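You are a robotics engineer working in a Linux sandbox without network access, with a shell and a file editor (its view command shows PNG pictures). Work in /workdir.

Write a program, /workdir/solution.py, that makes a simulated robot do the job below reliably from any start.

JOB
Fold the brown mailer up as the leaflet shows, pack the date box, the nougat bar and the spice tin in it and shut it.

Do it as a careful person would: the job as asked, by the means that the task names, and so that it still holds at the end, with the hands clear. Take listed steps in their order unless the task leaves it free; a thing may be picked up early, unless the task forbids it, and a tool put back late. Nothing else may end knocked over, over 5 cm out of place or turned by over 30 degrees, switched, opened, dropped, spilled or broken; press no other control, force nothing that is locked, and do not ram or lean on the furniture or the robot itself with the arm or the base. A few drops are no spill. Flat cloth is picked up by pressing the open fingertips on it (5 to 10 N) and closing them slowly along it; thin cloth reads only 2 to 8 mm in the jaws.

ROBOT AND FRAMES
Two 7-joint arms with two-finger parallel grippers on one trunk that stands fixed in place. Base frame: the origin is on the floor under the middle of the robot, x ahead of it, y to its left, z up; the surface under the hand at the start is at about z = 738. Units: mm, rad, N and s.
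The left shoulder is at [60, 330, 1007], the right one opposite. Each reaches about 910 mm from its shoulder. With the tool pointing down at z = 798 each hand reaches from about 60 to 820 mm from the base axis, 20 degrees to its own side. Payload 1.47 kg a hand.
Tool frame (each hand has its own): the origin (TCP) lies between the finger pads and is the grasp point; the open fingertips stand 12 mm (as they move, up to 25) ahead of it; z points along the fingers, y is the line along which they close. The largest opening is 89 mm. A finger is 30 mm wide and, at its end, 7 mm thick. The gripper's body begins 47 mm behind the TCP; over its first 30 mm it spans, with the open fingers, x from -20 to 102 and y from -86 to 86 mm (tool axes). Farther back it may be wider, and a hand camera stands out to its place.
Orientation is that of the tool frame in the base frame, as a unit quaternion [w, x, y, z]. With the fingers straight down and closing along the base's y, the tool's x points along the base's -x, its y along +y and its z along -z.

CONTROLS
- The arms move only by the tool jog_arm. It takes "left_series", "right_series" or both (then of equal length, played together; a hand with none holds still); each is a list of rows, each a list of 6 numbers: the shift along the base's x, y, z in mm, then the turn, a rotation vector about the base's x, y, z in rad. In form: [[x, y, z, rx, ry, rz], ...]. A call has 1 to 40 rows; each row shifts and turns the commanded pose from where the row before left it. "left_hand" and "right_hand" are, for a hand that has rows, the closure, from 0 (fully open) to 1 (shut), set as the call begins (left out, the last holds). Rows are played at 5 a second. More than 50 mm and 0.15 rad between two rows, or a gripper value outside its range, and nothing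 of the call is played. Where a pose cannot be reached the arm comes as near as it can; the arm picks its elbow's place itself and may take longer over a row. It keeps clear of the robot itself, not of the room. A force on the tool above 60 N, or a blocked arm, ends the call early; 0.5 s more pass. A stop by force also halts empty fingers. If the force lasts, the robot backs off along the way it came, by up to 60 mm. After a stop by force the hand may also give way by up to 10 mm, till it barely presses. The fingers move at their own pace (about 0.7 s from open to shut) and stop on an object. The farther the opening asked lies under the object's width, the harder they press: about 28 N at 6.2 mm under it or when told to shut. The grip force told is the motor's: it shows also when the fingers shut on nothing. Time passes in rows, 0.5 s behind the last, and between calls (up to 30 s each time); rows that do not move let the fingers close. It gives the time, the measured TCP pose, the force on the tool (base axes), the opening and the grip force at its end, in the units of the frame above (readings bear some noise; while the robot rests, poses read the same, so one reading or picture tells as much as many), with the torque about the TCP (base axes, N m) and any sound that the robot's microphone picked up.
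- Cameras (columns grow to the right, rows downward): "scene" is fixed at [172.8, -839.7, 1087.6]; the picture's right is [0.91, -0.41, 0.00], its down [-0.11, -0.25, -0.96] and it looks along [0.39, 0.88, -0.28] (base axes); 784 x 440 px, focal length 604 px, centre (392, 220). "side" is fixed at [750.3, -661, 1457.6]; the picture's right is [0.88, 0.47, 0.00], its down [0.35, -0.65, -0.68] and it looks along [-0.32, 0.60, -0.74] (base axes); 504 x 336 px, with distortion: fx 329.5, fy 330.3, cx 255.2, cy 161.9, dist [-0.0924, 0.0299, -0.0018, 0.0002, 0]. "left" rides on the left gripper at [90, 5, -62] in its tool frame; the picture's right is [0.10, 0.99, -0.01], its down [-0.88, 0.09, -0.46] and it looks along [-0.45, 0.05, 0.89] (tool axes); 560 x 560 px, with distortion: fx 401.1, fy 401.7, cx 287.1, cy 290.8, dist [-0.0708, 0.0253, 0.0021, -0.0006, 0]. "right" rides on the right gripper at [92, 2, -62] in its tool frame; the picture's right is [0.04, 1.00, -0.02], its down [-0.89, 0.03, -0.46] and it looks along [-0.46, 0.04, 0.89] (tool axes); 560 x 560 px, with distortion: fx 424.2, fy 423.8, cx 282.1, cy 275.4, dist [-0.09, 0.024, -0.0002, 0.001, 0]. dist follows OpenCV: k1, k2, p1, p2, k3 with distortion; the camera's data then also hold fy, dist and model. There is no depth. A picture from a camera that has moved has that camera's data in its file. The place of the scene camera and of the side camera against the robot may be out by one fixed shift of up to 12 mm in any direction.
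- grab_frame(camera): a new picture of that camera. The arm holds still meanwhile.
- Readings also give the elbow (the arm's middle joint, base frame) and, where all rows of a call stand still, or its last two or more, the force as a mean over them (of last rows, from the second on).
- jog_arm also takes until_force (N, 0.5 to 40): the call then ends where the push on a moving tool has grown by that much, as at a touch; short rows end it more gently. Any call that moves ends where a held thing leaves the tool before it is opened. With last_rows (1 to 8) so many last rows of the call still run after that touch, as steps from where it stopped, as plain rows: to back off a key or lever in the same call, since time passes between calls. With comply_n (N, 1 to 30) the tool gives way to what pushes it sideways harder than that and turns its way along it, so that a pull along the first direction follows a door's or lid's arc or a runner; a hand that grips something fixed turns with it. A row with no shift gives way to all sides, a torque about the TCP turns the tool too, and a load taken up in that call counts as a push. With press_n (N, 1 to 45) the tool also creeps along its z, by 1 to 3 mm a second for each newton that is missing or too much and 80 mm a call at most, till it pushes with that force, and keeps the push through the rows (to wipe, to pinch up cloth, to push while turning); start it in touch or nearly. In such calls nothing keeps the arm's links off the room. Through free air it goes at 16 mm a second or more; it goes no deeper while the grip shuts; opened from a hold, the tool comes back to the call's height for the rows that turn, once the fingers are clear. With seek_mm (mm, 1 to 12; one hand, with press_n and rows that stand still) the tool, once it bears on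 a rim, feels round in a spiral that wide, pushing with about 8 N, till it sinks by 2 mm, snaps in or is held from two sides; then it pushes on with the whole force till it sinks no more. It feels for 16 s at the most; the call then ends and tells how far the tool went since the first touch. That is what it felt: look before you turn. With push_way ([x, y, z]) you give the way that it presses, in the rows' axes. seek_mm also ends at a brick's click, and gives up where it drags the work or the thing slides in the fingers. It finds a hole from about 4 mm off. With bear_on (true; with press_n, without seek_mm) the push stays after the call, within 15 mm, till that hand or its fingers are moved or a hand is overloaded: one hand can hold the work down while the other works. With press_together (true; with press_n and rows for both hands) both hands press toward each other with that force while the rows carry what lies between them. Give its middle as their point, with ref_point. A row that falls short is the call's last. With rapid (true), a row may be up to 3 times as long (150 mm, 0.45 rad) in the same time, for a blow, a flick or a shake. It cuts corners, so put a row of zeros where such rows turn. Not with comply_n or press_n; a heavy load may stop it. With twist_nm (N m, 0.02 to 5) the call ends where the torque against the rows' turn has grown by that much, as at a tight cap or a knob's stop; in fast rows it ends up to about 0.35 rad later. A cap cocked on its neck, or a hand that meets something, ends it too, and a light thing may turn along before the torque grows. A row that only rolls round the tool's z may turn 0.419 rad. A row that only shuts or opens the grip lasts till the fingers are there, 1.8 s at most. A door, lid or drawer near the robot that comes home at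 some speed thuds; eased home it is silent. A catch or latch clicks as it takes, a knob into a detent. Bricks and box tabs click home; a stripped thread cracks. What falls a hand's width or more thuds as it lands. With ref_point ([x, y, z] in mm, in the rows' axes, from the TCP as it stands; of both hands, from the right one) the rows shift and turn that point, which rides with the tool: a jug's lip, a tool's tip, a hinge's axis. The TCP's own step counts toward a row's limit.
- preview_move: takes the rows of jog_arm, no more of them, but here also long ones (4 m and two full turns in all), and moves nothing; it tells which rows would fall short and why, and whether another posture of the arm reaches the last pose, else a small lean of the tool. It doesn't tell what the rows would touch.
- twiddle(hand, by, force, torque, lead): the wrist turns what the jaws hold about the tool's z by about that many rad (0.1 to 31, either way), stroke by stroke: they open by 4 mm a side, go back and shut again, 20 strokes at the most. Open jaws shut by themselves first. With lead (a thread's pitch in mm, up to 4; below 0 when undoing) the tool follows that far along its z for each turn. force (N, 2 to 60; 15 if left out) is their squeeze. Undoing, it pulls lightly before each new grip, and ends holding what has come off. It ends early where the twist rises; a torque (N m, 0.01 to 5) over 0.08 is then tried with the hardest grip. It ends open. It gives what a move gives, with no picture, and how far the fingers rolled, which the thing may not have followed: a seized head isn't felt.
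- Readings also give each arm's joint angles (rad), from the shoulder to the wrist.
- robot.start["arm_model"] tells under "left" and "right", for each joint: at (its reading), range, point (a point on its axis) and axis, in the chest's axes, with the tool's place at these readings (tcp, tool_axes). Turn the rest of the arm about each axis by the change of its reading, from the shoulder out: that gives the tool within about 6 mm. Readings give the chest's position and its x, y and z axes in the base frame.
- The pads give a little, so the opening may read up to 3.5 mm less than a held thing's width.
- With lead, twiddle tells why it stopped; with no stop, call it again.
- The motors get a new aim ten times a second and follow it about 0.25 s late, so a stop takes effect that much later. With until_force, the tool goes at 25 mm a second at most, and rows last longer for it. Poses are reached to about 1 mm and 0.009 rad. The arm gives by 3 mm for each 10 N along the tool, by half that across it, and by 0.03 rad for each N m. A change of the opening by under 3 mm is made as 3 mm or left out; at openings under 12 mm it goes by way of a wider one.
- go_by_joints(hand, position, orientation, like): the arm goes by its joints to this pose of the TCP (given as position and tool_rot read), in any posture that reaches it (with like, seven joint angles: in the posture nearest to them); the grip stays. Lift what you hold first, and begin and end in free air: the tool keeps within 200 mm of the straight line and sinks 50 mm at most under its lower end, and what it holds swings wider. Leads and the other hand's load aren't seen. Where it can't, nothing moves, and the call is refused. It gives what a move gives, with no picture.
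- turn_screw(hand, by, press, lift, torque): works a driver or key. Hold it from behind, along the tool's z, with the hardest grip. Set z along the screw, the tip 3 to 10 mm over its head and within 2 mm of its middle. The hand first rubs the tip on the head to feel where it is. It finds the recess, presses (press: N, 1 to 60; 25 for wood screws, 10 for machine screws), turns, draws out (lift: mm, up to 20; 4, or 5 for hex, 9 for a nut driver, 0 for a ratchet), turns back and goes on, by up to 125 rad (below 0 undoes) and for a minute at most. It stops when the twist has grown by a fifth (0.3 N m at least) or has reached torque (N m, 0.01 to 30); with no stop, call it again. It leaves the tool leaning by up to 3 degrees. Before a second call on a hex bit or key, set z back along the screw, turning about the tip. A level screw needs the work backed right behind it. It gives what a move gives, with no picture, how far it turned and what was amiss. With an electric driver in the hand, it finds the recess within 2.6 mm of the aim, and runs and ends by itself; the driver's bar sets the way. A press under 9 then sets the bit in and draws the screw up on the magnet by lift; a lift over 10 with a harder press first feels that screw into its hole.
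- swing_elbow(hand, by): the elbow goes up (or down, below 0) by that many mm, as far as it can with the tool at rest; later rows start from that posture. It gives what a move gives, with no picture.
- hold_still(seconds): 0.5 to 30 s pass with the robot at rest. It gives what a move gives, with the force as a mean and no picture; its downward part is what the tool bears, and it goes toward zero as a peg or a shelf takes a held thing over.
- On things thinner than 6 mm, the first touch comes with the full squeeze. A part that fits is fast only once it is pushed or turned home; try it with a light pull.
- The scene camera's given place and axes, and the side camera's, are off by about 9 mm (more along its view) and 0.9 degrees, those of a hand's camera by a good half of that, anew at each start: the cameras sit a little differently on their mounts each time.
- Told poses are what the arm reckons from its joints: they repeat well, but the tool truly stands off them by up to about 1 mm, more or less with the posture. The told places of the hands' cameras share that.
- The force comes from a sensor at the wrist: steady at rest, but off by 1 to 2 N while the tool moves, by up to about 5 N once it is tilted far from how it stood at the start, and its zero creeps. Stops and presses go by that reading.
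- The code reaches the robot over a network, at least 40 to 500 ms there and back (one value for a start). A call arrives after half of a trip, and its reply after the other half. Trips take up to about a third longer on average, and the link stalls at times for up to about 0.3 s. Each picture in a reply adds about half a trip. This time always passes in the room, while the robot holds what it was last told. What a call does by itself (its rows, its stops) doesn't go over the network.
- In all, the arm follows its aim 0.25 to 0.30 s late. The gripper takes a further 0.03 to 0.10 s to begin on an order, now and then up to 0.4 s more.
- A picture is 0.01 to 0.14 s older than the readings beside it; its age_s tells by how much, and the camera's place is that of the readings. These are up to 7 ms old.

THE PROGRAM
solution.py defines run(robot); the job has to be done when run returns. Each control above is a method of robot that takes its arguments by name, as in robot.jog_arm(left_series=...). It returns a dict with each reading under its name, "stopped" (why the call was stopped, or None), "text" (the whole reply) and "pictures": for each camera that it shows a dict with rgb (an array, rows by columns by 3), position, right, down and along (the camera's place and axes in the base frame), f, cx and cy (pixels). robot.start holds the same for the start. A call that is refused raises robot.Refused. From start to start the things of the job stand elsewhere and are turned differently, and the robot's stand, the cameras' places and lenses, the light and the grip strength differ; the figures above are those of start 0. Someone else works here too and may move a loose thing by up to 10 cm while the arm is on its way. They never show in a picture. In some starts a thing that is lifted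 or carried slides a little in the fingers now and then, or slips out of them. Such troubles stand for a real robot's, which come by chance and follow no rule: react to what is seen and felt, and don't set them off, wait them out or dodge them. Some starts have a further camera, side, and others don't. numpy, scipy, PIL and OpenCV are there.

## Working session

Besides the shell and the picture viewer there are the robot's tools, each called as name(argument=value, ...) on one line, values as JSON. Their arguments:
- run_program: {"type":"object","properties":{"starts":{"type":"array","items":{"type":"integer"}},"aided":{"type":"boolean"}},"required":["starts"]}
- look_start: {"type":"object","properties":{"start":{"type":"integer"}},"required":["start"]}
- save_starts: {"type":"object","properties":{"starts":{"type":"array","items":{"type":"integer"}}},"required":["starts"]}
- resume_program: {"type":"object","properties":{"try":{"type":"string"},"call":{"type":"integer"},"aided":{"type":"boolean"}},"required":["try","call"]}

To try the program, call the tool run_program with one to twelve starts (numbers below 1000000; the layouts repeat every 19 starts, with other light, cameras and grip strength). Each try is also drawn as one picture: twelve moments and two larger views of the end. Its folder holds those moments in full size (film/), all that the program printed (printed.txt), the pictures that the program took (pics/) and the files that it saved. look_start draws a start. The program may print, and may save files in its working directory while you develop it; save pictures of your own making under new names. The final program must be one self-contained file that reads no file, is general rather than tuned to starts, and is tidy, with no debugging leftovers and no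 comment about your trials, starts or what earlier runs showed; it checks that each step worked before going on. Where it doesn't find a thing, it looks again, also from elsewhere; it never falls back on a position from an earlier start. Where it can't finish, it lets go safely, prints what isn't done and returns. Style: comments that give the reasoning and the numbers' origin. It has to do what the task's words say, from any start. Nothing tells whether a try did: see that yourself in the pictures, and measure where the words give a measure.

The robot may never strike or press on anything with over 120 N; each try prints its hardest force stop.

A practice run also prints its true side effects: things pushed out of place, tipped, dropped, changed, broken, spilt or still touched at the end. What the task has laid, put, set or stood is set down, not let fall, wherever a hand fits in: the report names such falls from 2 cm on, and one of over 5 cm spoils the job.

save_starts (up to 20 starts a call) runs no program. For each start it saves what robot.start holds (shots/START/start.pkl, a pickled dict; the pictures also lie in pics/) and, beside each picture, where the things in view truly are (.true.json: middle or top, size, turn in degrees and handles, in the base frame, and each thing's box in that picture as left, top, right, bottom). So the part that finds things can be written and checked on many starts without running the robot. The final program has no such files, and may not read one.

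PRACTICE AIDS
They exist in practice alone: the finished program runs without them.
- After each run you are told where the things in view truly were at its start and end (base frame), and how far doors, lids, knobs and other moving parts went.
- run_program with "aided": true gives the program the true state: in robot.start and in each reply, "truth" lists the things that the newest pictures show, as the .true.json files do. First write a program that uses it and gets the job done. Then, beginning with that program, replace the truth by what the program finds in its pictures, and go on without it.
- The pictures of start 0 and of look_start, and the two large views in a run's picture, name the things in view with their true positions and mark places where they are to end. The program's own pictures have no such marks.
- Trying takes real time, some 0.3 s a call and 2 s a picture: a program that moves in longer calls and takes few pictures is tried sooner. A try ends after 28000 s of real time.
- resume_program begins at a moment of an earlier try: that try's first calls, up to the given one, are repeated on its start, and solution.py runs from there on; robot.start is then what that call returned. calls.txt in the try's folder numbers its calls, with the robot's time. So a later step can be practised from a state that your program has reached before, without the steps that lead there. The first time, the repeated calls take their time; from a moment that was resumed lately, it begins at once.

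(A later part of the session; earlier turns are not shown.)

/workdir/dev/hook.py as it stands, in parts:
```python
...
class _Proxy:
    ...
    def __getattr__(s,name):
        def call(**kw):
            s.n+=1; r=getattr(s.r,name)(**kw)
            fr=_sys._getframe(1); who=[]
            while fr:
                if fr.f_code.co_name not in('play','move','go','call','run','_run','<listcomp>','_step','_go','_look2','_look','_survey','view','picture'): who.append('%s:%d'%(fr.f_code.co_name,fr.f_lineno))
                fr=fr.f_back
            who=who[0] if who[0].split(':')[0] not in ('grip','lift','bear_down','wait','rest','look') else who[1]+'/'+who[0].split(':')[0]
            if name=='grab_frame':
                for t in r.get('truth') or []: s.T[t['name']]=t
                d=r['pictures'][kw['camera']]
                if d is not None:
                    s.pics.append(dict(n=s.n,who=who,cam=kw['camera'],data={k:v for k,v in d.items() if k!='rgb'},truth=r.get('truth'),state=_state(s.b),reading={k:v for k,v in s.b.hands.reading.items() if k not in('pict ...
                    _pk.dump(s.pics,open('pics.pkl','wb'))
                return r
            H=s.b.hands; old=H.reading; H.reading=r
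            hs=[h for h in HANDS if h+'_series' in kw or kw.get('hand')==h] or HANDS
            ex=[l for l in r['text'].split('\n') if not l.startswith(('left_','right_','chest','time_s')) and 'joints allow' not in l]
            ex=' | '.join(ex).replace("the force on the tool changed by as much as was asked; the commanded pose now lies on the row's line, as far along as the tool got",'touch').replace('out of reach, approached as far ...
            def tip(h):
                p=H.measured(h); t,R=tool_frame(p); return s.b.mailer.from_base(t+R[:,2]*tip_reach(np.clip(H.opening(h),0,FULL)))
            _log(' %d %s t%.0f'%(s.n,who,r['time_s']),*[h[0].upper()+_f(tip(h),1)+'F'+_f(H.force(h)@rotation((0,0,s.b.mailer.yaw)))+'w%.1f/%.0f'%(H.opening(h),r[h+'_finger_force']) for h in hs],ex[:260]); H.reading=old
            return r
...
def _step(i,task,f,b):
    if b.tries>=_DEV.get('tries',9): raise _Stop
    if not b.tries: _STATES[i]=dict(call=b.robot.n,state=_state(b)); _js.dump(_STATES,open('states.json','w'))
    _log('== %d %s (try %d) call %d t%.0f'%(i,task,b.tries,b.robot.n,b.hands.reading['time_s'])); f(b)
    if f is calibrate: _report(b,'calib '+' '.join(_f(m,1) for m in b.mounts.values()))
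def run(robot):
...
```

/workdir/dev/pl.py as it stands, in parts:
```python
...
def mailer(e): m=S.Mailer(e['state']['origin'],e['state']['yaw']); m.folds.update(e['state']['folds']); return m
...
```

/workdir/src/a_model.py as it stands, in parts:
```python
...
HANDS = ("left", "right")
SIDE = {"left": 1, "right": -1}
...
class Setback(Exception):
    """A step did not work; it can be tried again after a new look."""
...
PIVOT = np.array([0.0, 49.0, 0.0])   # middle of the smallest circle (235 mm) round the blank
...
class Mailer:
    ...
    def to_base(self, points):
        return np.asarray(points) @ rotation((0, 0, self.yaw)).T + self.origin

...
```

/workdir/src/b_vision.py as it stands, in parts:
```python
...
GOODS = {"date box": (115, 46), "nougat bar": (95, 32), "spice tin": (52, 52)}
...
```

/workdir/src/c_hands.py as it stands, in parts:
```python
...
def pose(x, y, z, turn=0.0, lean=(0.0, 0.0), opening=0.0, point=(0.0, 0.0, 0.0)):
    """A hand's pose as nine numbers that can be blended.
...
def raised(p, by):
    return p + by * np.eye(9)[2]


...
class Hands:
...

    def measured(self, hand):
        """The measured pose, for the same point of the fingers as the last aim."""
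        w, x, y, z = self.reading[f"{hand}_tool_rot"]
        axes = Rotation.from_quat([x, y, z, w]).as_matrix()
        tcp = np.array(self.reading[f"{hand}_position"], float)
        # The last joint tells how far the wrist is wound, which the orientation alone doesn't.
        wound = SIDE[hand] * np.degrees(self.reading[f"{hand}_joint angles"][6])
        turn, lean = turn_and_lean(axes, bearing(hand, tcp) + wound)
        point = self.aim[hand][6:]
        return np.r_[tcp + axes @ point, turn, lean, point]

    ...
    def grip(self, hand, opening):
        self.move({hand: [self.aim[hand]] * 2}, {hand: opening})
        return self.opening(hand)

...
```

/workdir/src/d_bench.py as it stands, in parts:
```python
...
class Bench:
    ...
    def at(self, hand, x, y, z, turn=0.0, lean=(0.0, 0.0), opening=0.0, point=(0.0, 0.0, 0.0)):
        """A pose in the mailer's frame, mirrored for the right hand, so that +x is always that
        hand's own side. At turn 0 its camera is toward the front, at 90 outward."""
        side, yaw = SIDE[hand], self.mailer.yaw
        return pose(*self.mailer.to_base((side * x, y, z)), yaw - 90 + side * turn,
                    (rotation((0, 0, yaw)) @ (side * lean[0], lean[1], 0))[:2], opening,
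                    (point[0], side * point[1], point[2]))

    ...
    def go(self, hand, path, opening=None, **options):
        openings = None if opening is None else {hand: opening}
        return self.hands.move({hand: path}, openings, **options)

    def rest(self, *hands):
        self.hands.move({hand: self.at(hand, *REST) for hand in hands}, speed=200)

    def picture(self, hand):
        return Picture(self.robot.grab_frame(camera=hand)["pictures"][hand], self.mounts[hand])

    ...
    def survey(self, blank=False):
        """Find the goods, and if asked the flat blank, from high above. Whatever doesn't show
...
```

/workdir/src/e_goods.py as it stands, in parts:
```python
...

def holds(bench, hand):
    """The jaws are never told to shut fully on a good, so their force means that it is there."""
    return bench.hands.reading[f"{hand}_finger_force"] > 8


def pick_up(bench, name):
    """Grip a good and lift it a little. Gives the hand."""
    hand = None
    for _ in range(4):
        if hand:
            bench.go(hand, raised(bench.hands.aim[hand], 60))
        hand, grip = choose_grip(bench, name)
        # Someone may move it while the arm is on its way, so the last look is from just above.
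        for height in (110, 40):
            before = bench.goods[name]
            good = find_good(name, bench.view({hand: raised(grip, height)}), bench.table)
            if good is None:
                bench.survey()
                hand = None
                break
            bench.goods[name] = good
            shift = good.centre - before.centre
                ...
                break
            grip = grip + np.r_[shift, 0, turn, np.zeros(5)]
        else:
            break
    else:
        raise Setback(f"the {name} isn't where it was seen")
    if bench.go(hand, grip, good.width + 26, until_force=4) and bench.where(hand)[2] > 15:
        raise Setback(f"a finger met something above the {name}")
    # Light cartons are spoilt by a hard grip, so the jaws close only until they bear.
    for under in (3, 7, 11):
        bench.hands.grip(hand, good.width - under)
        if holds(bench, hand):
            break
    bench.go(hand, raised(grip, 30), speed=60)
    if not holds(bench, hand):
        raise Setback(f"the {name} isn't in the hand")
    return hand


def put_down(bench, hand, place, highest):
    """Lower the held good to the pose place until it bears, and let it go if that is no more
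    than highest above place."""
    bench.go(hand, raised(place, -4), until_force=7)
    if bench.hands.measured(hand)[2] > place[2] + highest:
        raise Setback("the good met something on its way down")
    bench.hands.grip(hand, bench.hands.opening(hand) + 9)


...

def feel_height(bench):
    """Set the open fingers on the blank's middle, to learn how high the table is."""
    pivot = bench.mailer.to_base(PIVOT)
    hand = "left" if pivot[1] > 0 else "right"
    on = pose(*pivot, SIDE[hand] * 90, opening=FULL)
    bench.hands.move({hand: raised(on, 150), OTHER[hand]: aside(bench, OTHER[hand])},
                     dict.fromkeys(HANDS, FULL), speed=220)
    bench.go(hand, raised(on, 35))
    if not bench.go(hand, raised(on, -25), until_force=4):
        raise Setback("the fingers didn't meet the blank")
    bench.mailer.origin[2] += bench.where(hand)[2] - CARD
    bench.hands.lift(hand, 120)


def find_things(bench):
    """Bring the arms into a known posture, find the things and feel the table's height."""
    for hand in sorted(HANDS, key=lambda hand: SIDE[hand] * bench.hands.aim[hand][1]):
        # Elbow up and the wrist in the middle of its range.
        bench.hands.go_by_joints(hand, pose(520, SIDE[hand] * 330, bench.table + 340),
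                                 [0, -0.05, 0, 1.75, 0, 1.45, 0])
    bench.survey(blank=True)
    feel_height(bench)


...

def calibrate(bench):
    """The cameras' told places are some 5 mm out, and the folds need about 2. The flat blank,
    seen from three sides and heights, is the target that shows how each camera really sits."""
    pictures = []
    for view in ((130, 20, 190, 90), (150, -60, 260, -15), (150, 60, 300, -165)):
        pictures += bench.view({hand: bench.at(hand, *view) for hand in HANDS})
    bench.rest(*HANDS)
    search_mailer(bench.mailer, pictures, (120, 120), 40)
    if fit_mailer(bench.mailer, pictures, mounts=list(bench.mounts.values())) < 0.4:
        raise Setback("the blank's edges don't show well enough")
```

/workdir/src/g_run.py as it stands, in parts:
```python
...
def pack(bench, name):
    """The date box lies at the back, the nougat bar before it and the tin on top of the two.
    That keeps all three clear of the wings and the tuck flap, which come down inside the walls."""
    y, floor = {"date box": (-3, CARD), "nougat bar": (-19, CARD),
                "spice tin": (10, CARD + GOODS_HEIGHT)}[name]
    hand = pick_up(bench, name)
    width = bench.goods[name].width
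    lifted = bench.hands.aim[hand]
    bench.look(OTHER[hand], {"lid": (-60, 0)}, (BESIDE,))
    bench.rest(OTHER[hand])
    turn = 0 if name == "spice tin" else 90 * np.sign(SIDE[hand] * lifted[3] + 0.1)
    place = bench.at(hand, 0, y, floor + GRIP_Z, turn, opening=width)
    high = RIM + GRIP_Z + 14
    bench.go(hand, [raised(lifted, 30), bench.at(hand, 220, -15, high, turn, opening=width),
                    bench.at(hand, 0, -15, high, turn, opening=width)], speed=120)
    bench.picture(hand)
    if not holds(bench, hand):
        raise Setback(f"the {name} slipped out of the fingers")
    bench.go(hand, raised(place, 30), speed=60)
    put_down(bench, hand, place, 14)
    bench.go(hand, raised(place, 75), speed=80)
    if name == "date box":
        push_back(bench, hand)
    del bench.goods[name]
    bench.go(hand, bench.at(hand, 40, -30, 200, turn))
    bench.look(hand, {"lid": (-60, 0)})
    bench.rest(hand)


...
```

```bash
cd /workdir; python - <<'E'
s=open('src/e_goods.py').read()
a=s.index('def holds('); b=s.index('def pick_up')
s=s[:a]+'''def holds(bench, hand):
    """The jaws are never told to shut fully on a good, so any force means that it is there."""
    return bench.hands.squeeze(hand) > 0.35


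def close_gently(bench, hand, name):
    """A carton can crack when the jaws are asked for a millimetre less than its width, so they
    creep up on it and stop some 0.4 mm past the first touch. They make no step under 3 mm, and
    therefore open again before each one."""
    opening = max(bench.goods[name].width, GOODS[name][1]) + 2.5
    least, touches = opening - 12, 0
    while touches < 4 + bench.tries or bench.hands.squeeze(hand) < 0.9:
        opening -= 0.08 if touches else 0.2
        if opening < least:
            raise Setback(f"the {name} isn't between the fingers")
        bench.hands.grip(hand, opening + 3.2)
        bench.hands.grip(hand, opening)
        touches = touches + 1 if holds(bench, hand) else max(touches - 1, 0)


'''+s[b:]
a=s.index('    # Light cartons are spoilt'); b=s.index('    bench.go(hand, raised(grip, 30), speed=60)')
s=s[:a]+'''    bench.picture(hand)
    if name == "spice tin":
        bench.hands.grip(hand, good.width - 6)
    else:
        close_gently(bench, hand, name)
'''+s[b:].replace('raised(grip, 30), speed=60','raised(grip, 30), speed=40')
s=s.replace("bench.go(hand, raised(place, -4), until_force=7)","bench.go(hand, raised(place, -2), until_force=4)")
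s=s.replace('''    bench.survey(blank=True)
    feel_height(bench)
''','''    bench.survey(blank=True)
    calibrate(bench)
''').replace("find the things and feel the table's height.","find the things and measure the blank.")
a=s.index('def calibrate'); cal=s[a:]; s=s[:a]
cal=cal.replace('''    pictures = []
    for view in ((130, 20, 190, 90), (150, -60, 260, -15), (150, 60, 300, -165)):
        pictures += bench.view({hand: bench.at(hand, *view) for hand in HANDS})
    bench.rest(*HANDS)
''','''    feel_height(bench)
    pictures = []
    middle = np.clip(bench.mailer.to_base(PIVOT)[1], -60, 60)
    for x, y, z, turn in ((450, 150, 300, -165), (570, 150, 260, -15), (490, 130, 190, 90)):
        pictures += bench.view({hand: pose(x, middle + side * y, bench.table + z, side * turn)
                                for hand, side in SIDE.items()})
''')
a=s.index('def find_things'); s=s[:a]+cal.rstrip()+'\n\n\n'+s[a:].rstrip()+'\n\n'
open('src/e_goods.py','w').write(s)
s=open('src/c_hands.py').read()
s=s.replace('''    def measured(self, hand):''','''    def squeeze(self, hand):
        return self.reading[f"{hand}_finger_force"]

    def measured(self, hand):''')
open('src/c_hands.py','w').write(s)
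s=open('dev/hook.py').read()
s=s.replace("'w%.1f/%.0f'","'w%.1f/%.2g'").replace("if f is calibrate:","if f in(calibrate,find_things):")
open('dev/hook.py','w').write(s)
E
grep -h "calibrate" runs/028_start0/log.txt | cut -c1-200; sed -n '/^def calibrate/,/^def lay_out/p' src/e_goods.py
```

```text
 85 calibrate:956 t163 L[129.2 20.2 203.2]F[-0 -0 0]w88.7/0 R[-129.1 21.0 203.1]F[-0 1 -0]w88.7/0 
 88 calibrate:956 t167 L[149.8 -60.5 273.4]F[-0 -0 0]w88.7/0 R[-148.8 -58.9 273.3]F[-0 1 -0]w88.7/0 
 91 calibrate:956 t172 L[150.3 59.4 313.5]F[-0 -0 0]w88.7/0 R[-148.4 60.9 313.1]F[-0 0 -0]w88.7/0 
 94 calibrate:957/rest t178 L[231.1 -30.1 164.3]F[-0 -0 0]w88.7/0 R[-229.8 -28.0 164.1]F[-0 0 -0]w88.7/0 
def calibrate(bench):
    """The cameras' told places are some 5 mm out, and the folds need about 2. The flat blank,
    seen from three sides and heights, is the target that shows how each camera really sits."""
    feel_height(bench)
    pictures = []
    middle = np.clip(bench.mailer.to_base(PIVOT)[1], -60, 60)
    for x, y, z, turn in ((450, 150, 300, -165), (570, 150, 260, -15), (490, 130, 190, 90)):
        pictures += bench.view({hand: pose(x, middle + side * y, bench.table + z, side * turn)
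                                for hand, side in SIDE.items()})
    search_mailer(bench.mailer, pictures, (120, 120), 40)
    if fit_mailer(bench.mailer, pictures, mounts=list(bench.mounts.values())) < 0.4:
        raise Setback("the blank's edges don't show well enough")


def find_things(bench):
    """Bring the arms into a known posture, find the things and measure the blank."""
    for hand in sorted(HANDS, key=lambda hand: SIDE[hand] * bench.hands.aim[hand][1]):
        # Elbow up and the wrist in the middle of its range.
        bench.hands.go_by_joints(hand, pose(520, SIDE[hand] * 330, bench.table + 340),
                                 [0, -0.05, 0, 1.75, 0, 1.45, 0])
    bench.survey(blank=True)
    calibrate(bench)


def lay_out(bench):
```

```bash
cd /workdir; dev/mk tries=2; cat > dev/sm <<'E'
#!/bin/bash
# short summary of a run's logs: sm 036 [width]
for f in /workdir/runs/$1*/log.txt; do echo "--- $f"; grep "^==\|^##\|^@[0-9]* look\|^@[0-9]* calib\|heard\|OOR\|over 60\|blocked" $f | cut -c1-${2:-190}; done
E
chmod +x dev/sm
```

```text
(no output)
```

run_program(starts=[18,0], aided=true)

```text
start 18: the program ran to its end; ended at 408 s after 213 calls; force stops 0; side effects: none; picture: runs/036_start18/film.png
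truly, at the start (base frame, mm): brown mailer middle [476.0, -28.0, 750.0], turned -84.0 degrees; date box middle [698.0, 354.0, 758.0], turned -34.0 degrees; brown mailer inside top [480.0, -28.0, 752.0], turned -84.0 degrees; nougat bar middle [491.0, -304.0, 757.0], turned -77.0 degrees; spice tin middle [816.0, -224.0, 757.0], turned -133.0 degrees; brown mailer left inner wall middle [456.0, 155.0, 750.0], turned to 0.0 degrees (shut 90.0, open 0.0); brown mailer left wall top middle [460.0, 123.0, 750.0], turned to 0.0 degrees (shut 90.0, open 0.0); brown mailer left outer wall middle [463.0, 91.0, 750.0], turned to -0.0 degrees (shut 90.0, open 0.0); brown mailer left front ear middle [380.0, 74.0, 750.0], turned to -0.0 degrees (shut 90.0, open 0.0); brown mailer right front ear middle [405.0, -149.0, 750.0], turned to -0.0 degrees (shut 90.0, open 0.0); brown mailer right inner wall middle [497.0, -211.0, 750.0], turned to 0.0 degrees (shut 90.0, open 0.0); brown mailer right wall top middle [493.0, -179.0, 750.0], turned to 0.0 degrees (shut 90.0, open 0.0); brown mailer right outer wall middle [490.0, -147.0, 750.0], turned to -0.0 degrees (shut 90.0, open 0.0); brown mailer left back ear middle [548.0, 93.0, 750.0], turned to 0.0 degrees (shut 90.0, open 0.0); brown mailer front wall middle [392.0, -37.0, 750.0], turned to 0.0 degrees (shut 90.0, open 0.0); brown mailer right back ear middle [573.0, -130.0, 750.0], turned to 0.0 degrees (shut 90.0, open 0.0)
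truly, at the end (base frame, mm): brown mailer middle [522.0, -2.0, 750.0], turned 89.0 degrees; date box middle [698.0, 354.0, 758.0], turned -34.0 degrees; brown mailer inside top [518.0, -2.0, 752.0], turned 89.0 degrees; nougat bar middle [489.0, -340.0, 757.0], turned 0.0 degrees; spice tin middle [710.0, -259.0, 757.0], turned -88.0 degrees; brown mailer right inner wall middle [527.0, 182.0, 750.0], turned to 0.0 degrees (shut 90.0, open 0.0); brown mailer left inner wall middle [518.0, -187.0, 750.0], turned to 0.0 degrees (shut 90.0, open 0.0); brown mailer right wall top middle [526.0, 150.0, 750.0], turned to 0.0 degrees (shut 90.0, open 0.0); brown mailer left wall top middle [519.0, -155.0, 750.0], turned to 0.1 degrees (shut 90.0, open 0.0); brown mailer right outer wall middle [525.0, 118.0, 750.0], turned to 0.0 degrees (shut 90.0, open 0.0); brown mailer left outer wall middle [520.0, -122.0, 750.0], turned to 0.2 degrees (shut 90.0, open 0.0); brown mailer right front ear middle [609.0, 108.0, 756.0], turned to 0.0 degrees (shut 90.0, open 0.0); brown mailer left front ear middle [603.0, -117.0, 756.0], turned to 0.0 degrees (shut 90.0, open 0.0); brown mailer right back ear middle [441.0, 112.0, 750.0], turned to 0.0 degrees (shut 90.0, open 0.0); brown mailer left back ear middle [436.0, -113.0, 750.0], turned to 0.1 degrees (shut 90.0, open 0.0); brown mailer front wall middle [607.0, -4.0, 756.0], turned to 12.1 degrees (shut 90.0, open 0.0)
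truly, parts that move: brown mailer left inner wall turns from 90 (shut) to 0 (open) degrees: 0 at the start, 0 to 0 on the way, 0 at the end; brown mailer left wall top turns from 90 (shut) to 0 (open) degrees: 0 at the start, 0 to 0.1 on the way, 0.1 at the end; brown mailer left outer wall turns from 90 (shut) to 0 (open) degrees: -0 at the start, -0.2 to 0.2 on the way, 0.2 at the end; brown mailer left front ear turns from 90 (shut) to 0 (open) degrees: -0 at the start, -0 to -0 on the way, 0 at the end; brown mailer right front ear turns from 90 (shut) to 0 (open) degrees: -0 at the start, -0 to 0.2 on the way, 0 at the end; brown mailer right inner wall turns from 90 (shut) to 0 (open) degrees: 0 at the start, 0 to 0 on the way, 0 at the end; brown mailer right wall top turns from 90 (shut) to 0 (open) degrees: 0 at the start, 0 to 0 on the way, 0 at the end; brown mailer right outer wall turns from 90 (shut) to 0 (open) degrees: -0 at the start, -0 to 0.1 on the way, 0 at the end
Setback while trying to lift the front wall and the lid: the card's edge slid off the finger
Setback while trying to lift the front wall and the lid: the card's edge slid off the finger

start 0: the program ran to its end; ended at 328 s after 176 calls; force stops 0; side effects: none; picture: runs/036_start0/film.png
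truly, at the start (base frame, mm): brown mailer middle [526.0, -83.0, 740.0], turned 13.0 degrees; date box middle [646.0, 200.0, 747.0], turned -87.0 degrees; brown mailer inside top [525.0, -79.0, 741.0], turned 13.0 degrees; nougat bar middle [544.0, -395.0, 747.0], turned -104.0 degrees; spice tin middle [423.0, -280.0, 748.0], turned 29.0 degrees; brown mailer tuck flap middle [470.0, 160.0, 740.0], turned to -0.0 degrees (shut 90.0, open 0.0); brown mailer lid middle [488.0, 82.0, 740.0], turned to -0.0 degrees (shut 90.0, open 0.0); brown mailer left lid wing middle [390.0, 60.0, 740.0], turned to 0.0 degrees (shut 90.0, open 0.0); brown mailer back wall middle [507.0, 0.0, 740.0], turned to -0.0 degrees (shut 90.0, open 0.0); brown mailer right lid wing middle [586.0, 105.0, 740.0], turned to 0.0 degrees (shut 90.0, open 0.0); brown mailer left back ear middle [398.0, -26.0, 740.0], turned to 0.0 degrees (shut 90.0, open 0.0); brown mailer right back ear middle [617.0, 24.0, 740.0], turned to 0.0 degrees (shut 90.0, open 0.0); brown mailer left outer wall middle [409.0, -110.0, 740.0], turned to -0.0 degrees (shut 90.0, open 0.0); brown mailer left front ear middle [436.0, -190.0, 740.0], turned to -0.0 degrees (shut 90.0, open 0.0); brown mailer left wall top middle [378.0, -117.0, 740.0], turned to -0.0 degrees (shut 90.0, open 0.0); brown mailer right outer wall middle [643.0, -56.0, 740.0], turned to -0.0 degrees (shut 90.0, open 0.0)
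truly, at the end (base frame, mm): brown mailer middle [519.0, -4.0, 740.0], turned 88.0 degrees; date box middle [705.0, 253.0, 747.0], turned -45.0 degrees; brown mailer inside top [515.0, -4.0, 741.0], turned 88.0 degrees; nougat bar middle [544.0, -395.0, 747.0], turned -104.0 degrees; spice tin middle [401.0, -310.0, 748.0], turned 30.0 degrees; brown mailer left inner wall middle [513.0, -188.0, 740.0], turned to 0.0 degrees (shut 90.0, open 0.0); brown mailer right inner wall middle [525.0, 180.0, 740.0], turned to -0.0 degrees (shut 90.0, open 0.0); brown mailer left wall top middle [514.0, -156.0, 740.0], turned to 0.1 degrees (shut 90.0, open 0.0); brown mailer right wall top middle [524.0, 148.0, 740.0], turned to -0.0 degrees (shut 90.0, open 0.0); brown mailer left front ear middle [596.0, -119.0, 754.0], turned to 0.7 degrees (shut 90.0, open 0.0); brown mailer right front ear middle [604.0, 106.0, 754.0], turned to 0.0 degrees (shut 90.0, open 0.0); brown mailer left outer wall middle [516.0, -124.0, 740.0], turned to 0.2 degrees (shut 90.0, open 0.0); brown mailer right outer wall middle [523.0, 116.0, 740.0], turned to 0.0 degrees (shut 90.0, open 0.0); brown mailer left back ear middle [432.0, -113.0, 740.0], turned to 0.0 degrees (shut 90.0, open 0.0); brown mailer right back ear middle [439.0, 111.0, 741.0], turned to 0.6 degrees (shut 90.0, open 0.0); brown mailer front wall middle [601.0, -7.0, 754.0], turned to 29.9 degrees (shut 90.0, open 0.0)
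truly, parts that move: brown mailer tuck flap turns from 90 (shut) to 0 (open) degrees: -0 at the start, -0.3 to -0 on the way, -0.3 at the end; brown mailer lid turns from 90 (shut) to 0 (open) degrees: -0 at the start, -1.6 to -0 on the way, -1.4 at the end; brown mailer left lid wing turns from 90 (shut) to 0 (open) degrees: 0 at the start, 0 to 1.2 on the way, 1.2 at the end; brown mailer back wall turns from 90 (shut) to 0 (open) degrees: -0 at the start, -0 to 0.9 on the way, 0.8 at the end; brown mailer right lid wing turns from 90 (shut) to 0 (open) degrees: 0 at the start, 0 to 0.4 on the way, 0.4 at the end; brown mailer left back ear turns from 90 (shut) to 0 (open) degrees: 0 at the start, 0 to 0 on the way, 0 at the end; brown mailer right back ear turns from 90 (shut) to 0 (open) degrees: 0 at the start, 0 to 0.6 on the way, 0.6 at the end; brown mailer left outer wall turns from 90 (shut) to 0 (open) degrees: -0 at the start, -0 to 0.2 on the way, 0.2 at the end
Setback while trying to lift the front wall and the lid: the card's edge slid off the finger
Setback while trying to lift the front wall and the lid: the card's edge slid off the finger
```

```bash
cd /workdir; dev/sm 036
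```

```text
--- /workdir/runs/036_start0/log.txt
== 0 find the things (try 0) call 0 t0
@21 calib [-2.5 -3.5 -3.8 0.9 0.4 -0.1] [0.6 1.9 -10.4 -0.0 -0.2 -0.6] [526.4 -81.7 738.4 12.8] err[-1.0 0.5 -0.2] sh[0.89] 
== 1 lay the blank out (try 0) call 21 t44
== 2 measure the blank (try 0) call 117 t188
@130 calib [-1.9 1.0 -6.4 0.3 0.4 0.0] [-0.4 2.0 -10.7 -0.0 -0.4 -0.6] [511.8 1.0 738.4 90.1] err[-0.4 0.0 0.1] sh[0.75] 
== 3 lift the front wall and the lid (try 0) call 130 t216
@134 look [514.4 -0.9 738.4 90.2] err[-0.0 0.1 -0.0] sh[0.56 0.60 0.56 0.60] F=3(0)
@144 look [516.5 -1.9 738.4 89.3] err[0.3 -0.3 -0.1] sh[0.54 0.60 0.54 0.60] F=14(11)
## Setback while trying to lift the front wall and the lid: the card's edge slid off the finger
== 3 lift the front wall and the lid (try 1) call 153 t272
@157 look [519.4 -2.8 738.4 89.6] err[0.0 0.0 -0.0] sh[0.63 0.62 0.63 0.62] F=14(11)
@167 look [519.8 -4.3 738.4 88.0] err[0.2 -0.3 0.1] sh[0.38 0.62 0.38 0.62] F=31(30)
## Setback while trying to lift the front wall and the lid: the card's edge slid off the finger
## dev stop
## end t328 real 313 cpu 17
--- /workdir/runs/036_start18/log.txt
== 0 find the things (try 0) call 0 t0
@21 calib [-1.0 -0.6 2.0 0.2 -0.1 -0.1] [1.1 3.9 -16.1 -0.4 0.3 0.3] [476.6 -27.6 748.7 -83.6] err[-0.4 -0.2 0.0] sh[0.89] 
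== 1 lay the blank out (try 0) call 21 t42
== 2 measure the blank (try 0) call 158 t275
@171 calib [0.4 0.7 1.8 0.0 0.1 -0.1] [1.3 4.9 -16.5 -0.6 0.3 0.3] [509.7 0.1 748.5 89.7] err[-0.7 0.1 -0.1] sh[0.74] 
== 3 lift the front wall and the lid (try 0) call 171 t304
@175 look [513.4 -1.7 748.5 89.7] err[-0.2 -0.5 0.0] sh[0.42 0.44 0.42 0.44] F=4(0)
@185 look [516.6 -1.9 748.5 88.8] err[0.0 -0.1 -0.2] sh[0.40 0.45 0.40 0.45] F=15(12)
## Setback while trying to lift the front wall and the lid: the card's edge slid off the finger
== 3 lift the front wall and the lid (try 1) call 194 t363
@198 look [520.3 -2.9 748.5 89.2] err[0.1 -0.3 -0.2] sh[0.45 0.45 0.45 0.45] F=15(12)
@204 look [523.9 -3.4 748.5 88.4] err[0.3 -0.6 -0.0] sh[0.44 0.46 0.44 0.46] F=16(12)
## Setback while trying to lift the front wall and the lid: the card's edge slid off the finger
## dev stop
## end t408 real 374 cpu 25
```

```bash
cd /workdir; for s in 0 18; do sed -n '/^== 3/,$p' runs/036_start$s/log.txt | grep "pry\|level_\|hold_down" | cut -c1-130; done; grep -h "close_gently" runs/036_start0/log.txt | awk 'NR%2==0' | grep -o "w[0-9.]*/[0-9.]*" | tr '\n' ' '; grep -h "set_aside\|put_down" runs/036_start0/log.txt | head -3 | cut -c1-120
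```

```text
 131 hold_down:988 t220 L[48.8 4.4 14.7]F[1 -0 -0]w77.7/0.1 
 132 hold_down:990/bear_down t222 L[46.8 1.1 7.6]F[3 7 33]w82.9/17 
 135 pry_front:1010 t230 R[18.0 -129.6 7.3]F[-0 0 0]w0.0/23 
 136 level_beside:1001 t232 R[17.8 -128.6 0.1]F[-0 1 0]w0.0/23 stopped in row 5 (right hand): touch
 137 pry_front:1014 t233 R[16.4 -119.3 2.2]F[1 -9 -0]w0.0/22 
 138 pry_front:1016 t238 R[17.8 -132.4 90.1]F[0 0 -0]w0.0/23 
 139 pry_lid:1027 t243 R[-99.5 239.0 7.9]F[-0 1 0]w0.0/23 
 140 level_beside:1001 t244 R[-99.3 238.8 -6.6]F[-0 1 -0]w0.0/22 
 141 pry_lid:1030 t246 R[-86.2 239.2 -6.5]F[-4 1 1]w0.0/22 
 142 pry_lid:1031 t252 R[-145.8 214.6 85.1]F[0 0 0]w0.0/22 
 154 hold_down:988 t276 L[49.3 2.8 12.3]F[1 -0 -0]w78.0/0 
 155 hold_down:990/bear_down t278 L[47.9 -1.8 7.8]F[3 7 34]w82.4/18 
 158 pry_front:1010 t287 R[18.0 -131.5 7.0]F[0 0 -0]w0.0/22 
 159 level_beside:1001 t288 R[17.7 -131.1 -0.1]F[-0 0 2]w0.0/22 stopped in row 5 (right hand): touch
 160 pry_front:1014 t290 R[14.5 -123.0 6.8]F[1 -17 3]w0.0/22 
 161 pry_front:1016 t294 R[16.9 -131.7 89.6]F[0 1 -0]w0.0/22 
 162 pry_lid:1027 t299 R[-99.2 239.8 7.1]F[0 1 0]w0.0/23 
 163 level_beside:1001 t301 R[-99.1 239.2 -7.0]F[0 1 -0]w0.0/23 
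 164 pry_lid:1030 t303 R[-84.4 240.1 -6.8]F[-3 1 1]w0.0/22 
 165 pry_lid:1031 t308 R[-145.5 215.5 84.5]F[0 1 0]w0.0/23 
 172 hold_down:988 t309 L[48.3 4.3 15.3]F[0 0 0]w78.8/0.1 
 173 hold_down:990/bear_down t311 L[46.5 0.1 7.4]F[2 6 31]w83.6/16 
 176 pry_front:1010 t319 R[17.9 -130.5 7.5]F[-0 -0 -0]w0.0/23 
 177 level_beside:1001 t321 R[18.5 -129.8 0.2]F[0 -0 -0]w0.0/23 stopped in row 5 (right hand): touch
 178 pry_front:1014 t324 R[15.6 -119.3 1.8]F[2 -11 -1]w0.0/23 
 179 pry_front:1016 t328 R[17.6 -131.4 89.7]F[0 0 -1]w0.0/23 
 180 pry_lid:1027 t333 R[-99.5 239.2 7.1]F[0 0 -0]w0.0/23 
 181 level_beside:1001 t335 R[-99.5 238.7 -6.6]F[0 -0 -1]w0.0/23 
 182 pry_lid:1030 t337 R[-85.4 238.7 -6.3]F[-3 -0 -0]w0.0/22 
 183 pry_lid:1031 t343 R[-144.9 212.9 84.9]F[0 -0 -0]w0.0/23 
 195 hold_down:988 t368 L[50.4 3.7 12.8]F[0 0 1]w78.0/0.1 
 196 hold_down:990/bear_down t370 L[48.4 -0.1 7.5]F[2 6 31]w84.4/17 
 199 pry_lid:1027 t378 R[-100.1 240.8 6.5]F[-0 -0 -0]w0.0/20 
 200 level_beside:1001 t380 R[-100.1 240.4 -7.0]F[-0 -0 -1]w0.0/19 
 201 pry_lid:1030 t382 R[-85.0 240.9 -7.2]F[-2 -1 -1]w0.0/22 
 202 pry_lid:1031 t387 R[-146.0 216.3 85.0]F[0 -0 -1]w0.0/19 
w48.7/0.1 w48.1/0.1 w48.1/0.1 w48.1/0.1 w48.1/0 w46.7/0.1 w46.7/0.1 w46.7/0.1 w46.7/0 w46.7/0.1 w46.1/0.2 w46.1/0 w46.1/0.1 w46.1/0 w46.1/0 w45.5/1.6 w45.5/1 w46.1/0.7 w45.5/1  74 set_aside:846 t114 L[249.4 285.2 37.7]F[-0 -0 -0]w45.2/0.7 
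 75 put_down:764 t116 L[249.7 285.1 7.1]F[1 -0 2]w45.5/1.6 
 76 put_down:767/grip t118 L[249.0 285.4 7.1]F[0 -0 0]w54.5/0 
```

```bash
cd /workdir; ls tmp/*.py; sed -n '/^def pry/,/^def walls/p' tmp/e25.py | head -60; head -30 runs/020*/log.txt | cut -c1-160
```

```text
tmp/a.py
tmp/e.py
tmp/e16.py
tmp/e23.py
tmp/e25.py
tmp/parts.py
tmp/t1.py
tmp/t2.py
tmp/x.py
tmp/x1.py
def pry(robot,x=None):
    x=x or begin(robot)
    x.go('turn',left=P(180,0,150,360),right=P(-180,-60,150,-90),left_hand=1-70/88.7,right_hand=1)
    hold(x,'left',62,4,80)
    x.go('',right=[F(20,-123,30),F(20,-123,6)])
    x.go('push',right=[F(20,-122,-1.2),F(20,-114,-1.2),F(20,-110,-1.2),F(20,-106.5,-1.2)])
    x.go('pry',right=[F(20,-47.5-59*cs(a)[0],-1.2+56*cs(a)[1]) for a in range(5,46,5)]+[FA(55,50),FA(70,44)])
    R=lambda a,b,c:P(a,b,c,-180,0,0,t=(-15,0,24.4))
    x.go('',right=[FA(60),FA(35),F(-20,-122,70),R(-110,0,70),R(-83,240,30),R(-83,240,6)])
    x.go('dn',right=R(-83,240,-1.5))
    z=-1.2 if x.FM('right')[2]>1.5 else -6
    x.go('push',right=[R(-82,240,z),R(-69,240,z)],step=3)
    A=lambda a,u=-69:R(u,56.5+183*cs(a)[0],z+183*cs(a)[1])
    for a in (15,30,45): x.go('pry%d'%a,right=[A(b) for b in range(a-12,a+1,3)])
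    x.look('side')
    x.go('',right=[A(35),A(25),A(22,-90),R(-120,200,100)]); up(x,'left'); x.loc('side')
def walls(robot,x=None):
   angles BW=-0 LBE=0 LIW=0 LOW=-0 LWT=0 L=-0 RBE=0 RIW=0 RLW=0 ROW=-0 RWT=0 [([509.0, -17.0, 738.0], 79.0, 0)]
   frame [509.1 -17.  736.8] 78.6 4
turn t8 L[179.3 -1.7 149.6]F[-0.0 0.1 0.1]w69.9 R[-178.4 -60.0 150.0]F[-0.4 -0.2 0.1]w0.0 
 t10 L[62.3 3.9 6.3]F[0.0 -0.1 0.0]w80.0 
press t12 L[60.1 1.8 -1.3]F[1.8 8.3 31.2]w89.1 
 t15 R[19.5 -122.9 6.0]F[-0.2 -0.2 0.0]w0.0 
push t17 R[20.1 -113.9 1.4]F[3.0 -12.4 -0.2]w0.0 
pry t20 R[19.1 -85.9 50.3]F[-0.0 -9.5 8.1]w0.0 
 t27 R[-82.8 238.9 5.8]F[0.2 -0.4 0.1]w0.0 
dn t28 R[-82.8 238.8 -2.0]F[-0.1 -0.1 0.0]w0.0 
push t30 R[-73.7 239.3 -6.9]F[-7.1 1.6 1.6]w0.0 
pry15 t32 R[-72.9 233.6 39.6]F[-6.3 0.4 -1.0]w0.0 
pry30 t34 R[-72.8 215.9 83.5]F[-6.8 2.5 -0.5]w0.0 
pry45 t36 R[-72.7 186.3 122.1]F[-6.5 1.8 0.0]w0.0 
   angles BW=37 FW=27 LLW=0 L=12 RBE=0 RFE=0 RIW=-0 RLW=0 ROW=0 RWT=-0 TF=-0 [([509.0, -18.0, 739.0], 78.0, 0)]
 t39 R[-120.7 200.2 100.0]F[-0.3 -0.4 -0.2]w0.0 
 t40 L[61.5 3.9 8.2]F[0.2 0.2 0.4]w80.0 R[-120.1 199.3 100.0]F[-0.2 0.1 0.1]w0.0 stopped in row 1 (left hand): the held thing left the tool; the commanded pose 
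 t41 L[62.0 4.6 37.5]F[-0.3 -0.3 -0.1]w80.0 
   angles BW=11 FW=27 LBE=0 LLW=0 RBE=0 RFE=-0 RIW=-0 RLW=0 ROW=0 RWT=-0 TF=1 [([509.0, -18.0, 738.0], 78.0, 0)]
   frame [508.8 -17.7 736.8] 78.0 4
 t44 L[185.2 0.0 6.5]F[0.1 -0.3 0.1]w80.0 
press t46 L[183.9 -2.7 -1.3]F[-1.7 8.1 31.9]w88.7 
 t50 R[39.4 -122.4 15.5]F[0.1 0.2 0.2]w0.0 
sweep t54 R[38.6 -31.8 37.0]F[-0.5 -2.3 2.7]w0.0 
   angles BW=11 FW=126 LFE=-0 LOW=0 LWT=-0 RBE=0 RFE=-0 RIW=0 RLW=0 ROW=-0 RWT=-0 [([509.0, -18.0, 739.0], 78.0, 0)]
 t73 R[-0.4 -99.0 120.0]F[-0.1 -0.1 -0.2]w0.0 
   angles BW=11 FW=76 LFE=-0 LOW=0 LWT=-0 RBE=0 RFE=-0 RIW=0 RLW=0 ROW=-0 RWT=-0 [([509.0, -18.0, 739.0], 78.0, 0)]
 t79 R[29.5 278.5 36.5]F[-0.3 0.3 -0.2]w0.0 
sw30 t80 R[29.5 247.4 110.4]F[-0.6 1.0 -0.2]w0.0 
sw45 t82 R[29.8 213.0 156.4]F[-0.2 0.9 -0.7]w0.0 
```

```bash
cd /workdir && wc -l src/* dev/* && ls
```

```text
   167 src/a_model.py
   211 src/b_vision.py
   165 src/c_hands.py
   120 src/d_bench.py
   318 src/e_goods.py
   390 src/f_fold.py
   122 src/g_run.py
    25 dev/cam.py
    87 dev/hook.py
     2 dev/lf
     2 dev/lg
     2 dev/ls
    10 dev/mk
    16 dev/mont.py
    21 dev/pl.py
   140 dev/sim.py
     3 dev/sm
     3 dev/ss
    14 dev/stand.py
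    27 dev/tg.py
    77 dev/xlib.py
  1922 total
dev
pics
runs
shots
solution.py
src
start0
tmp
```

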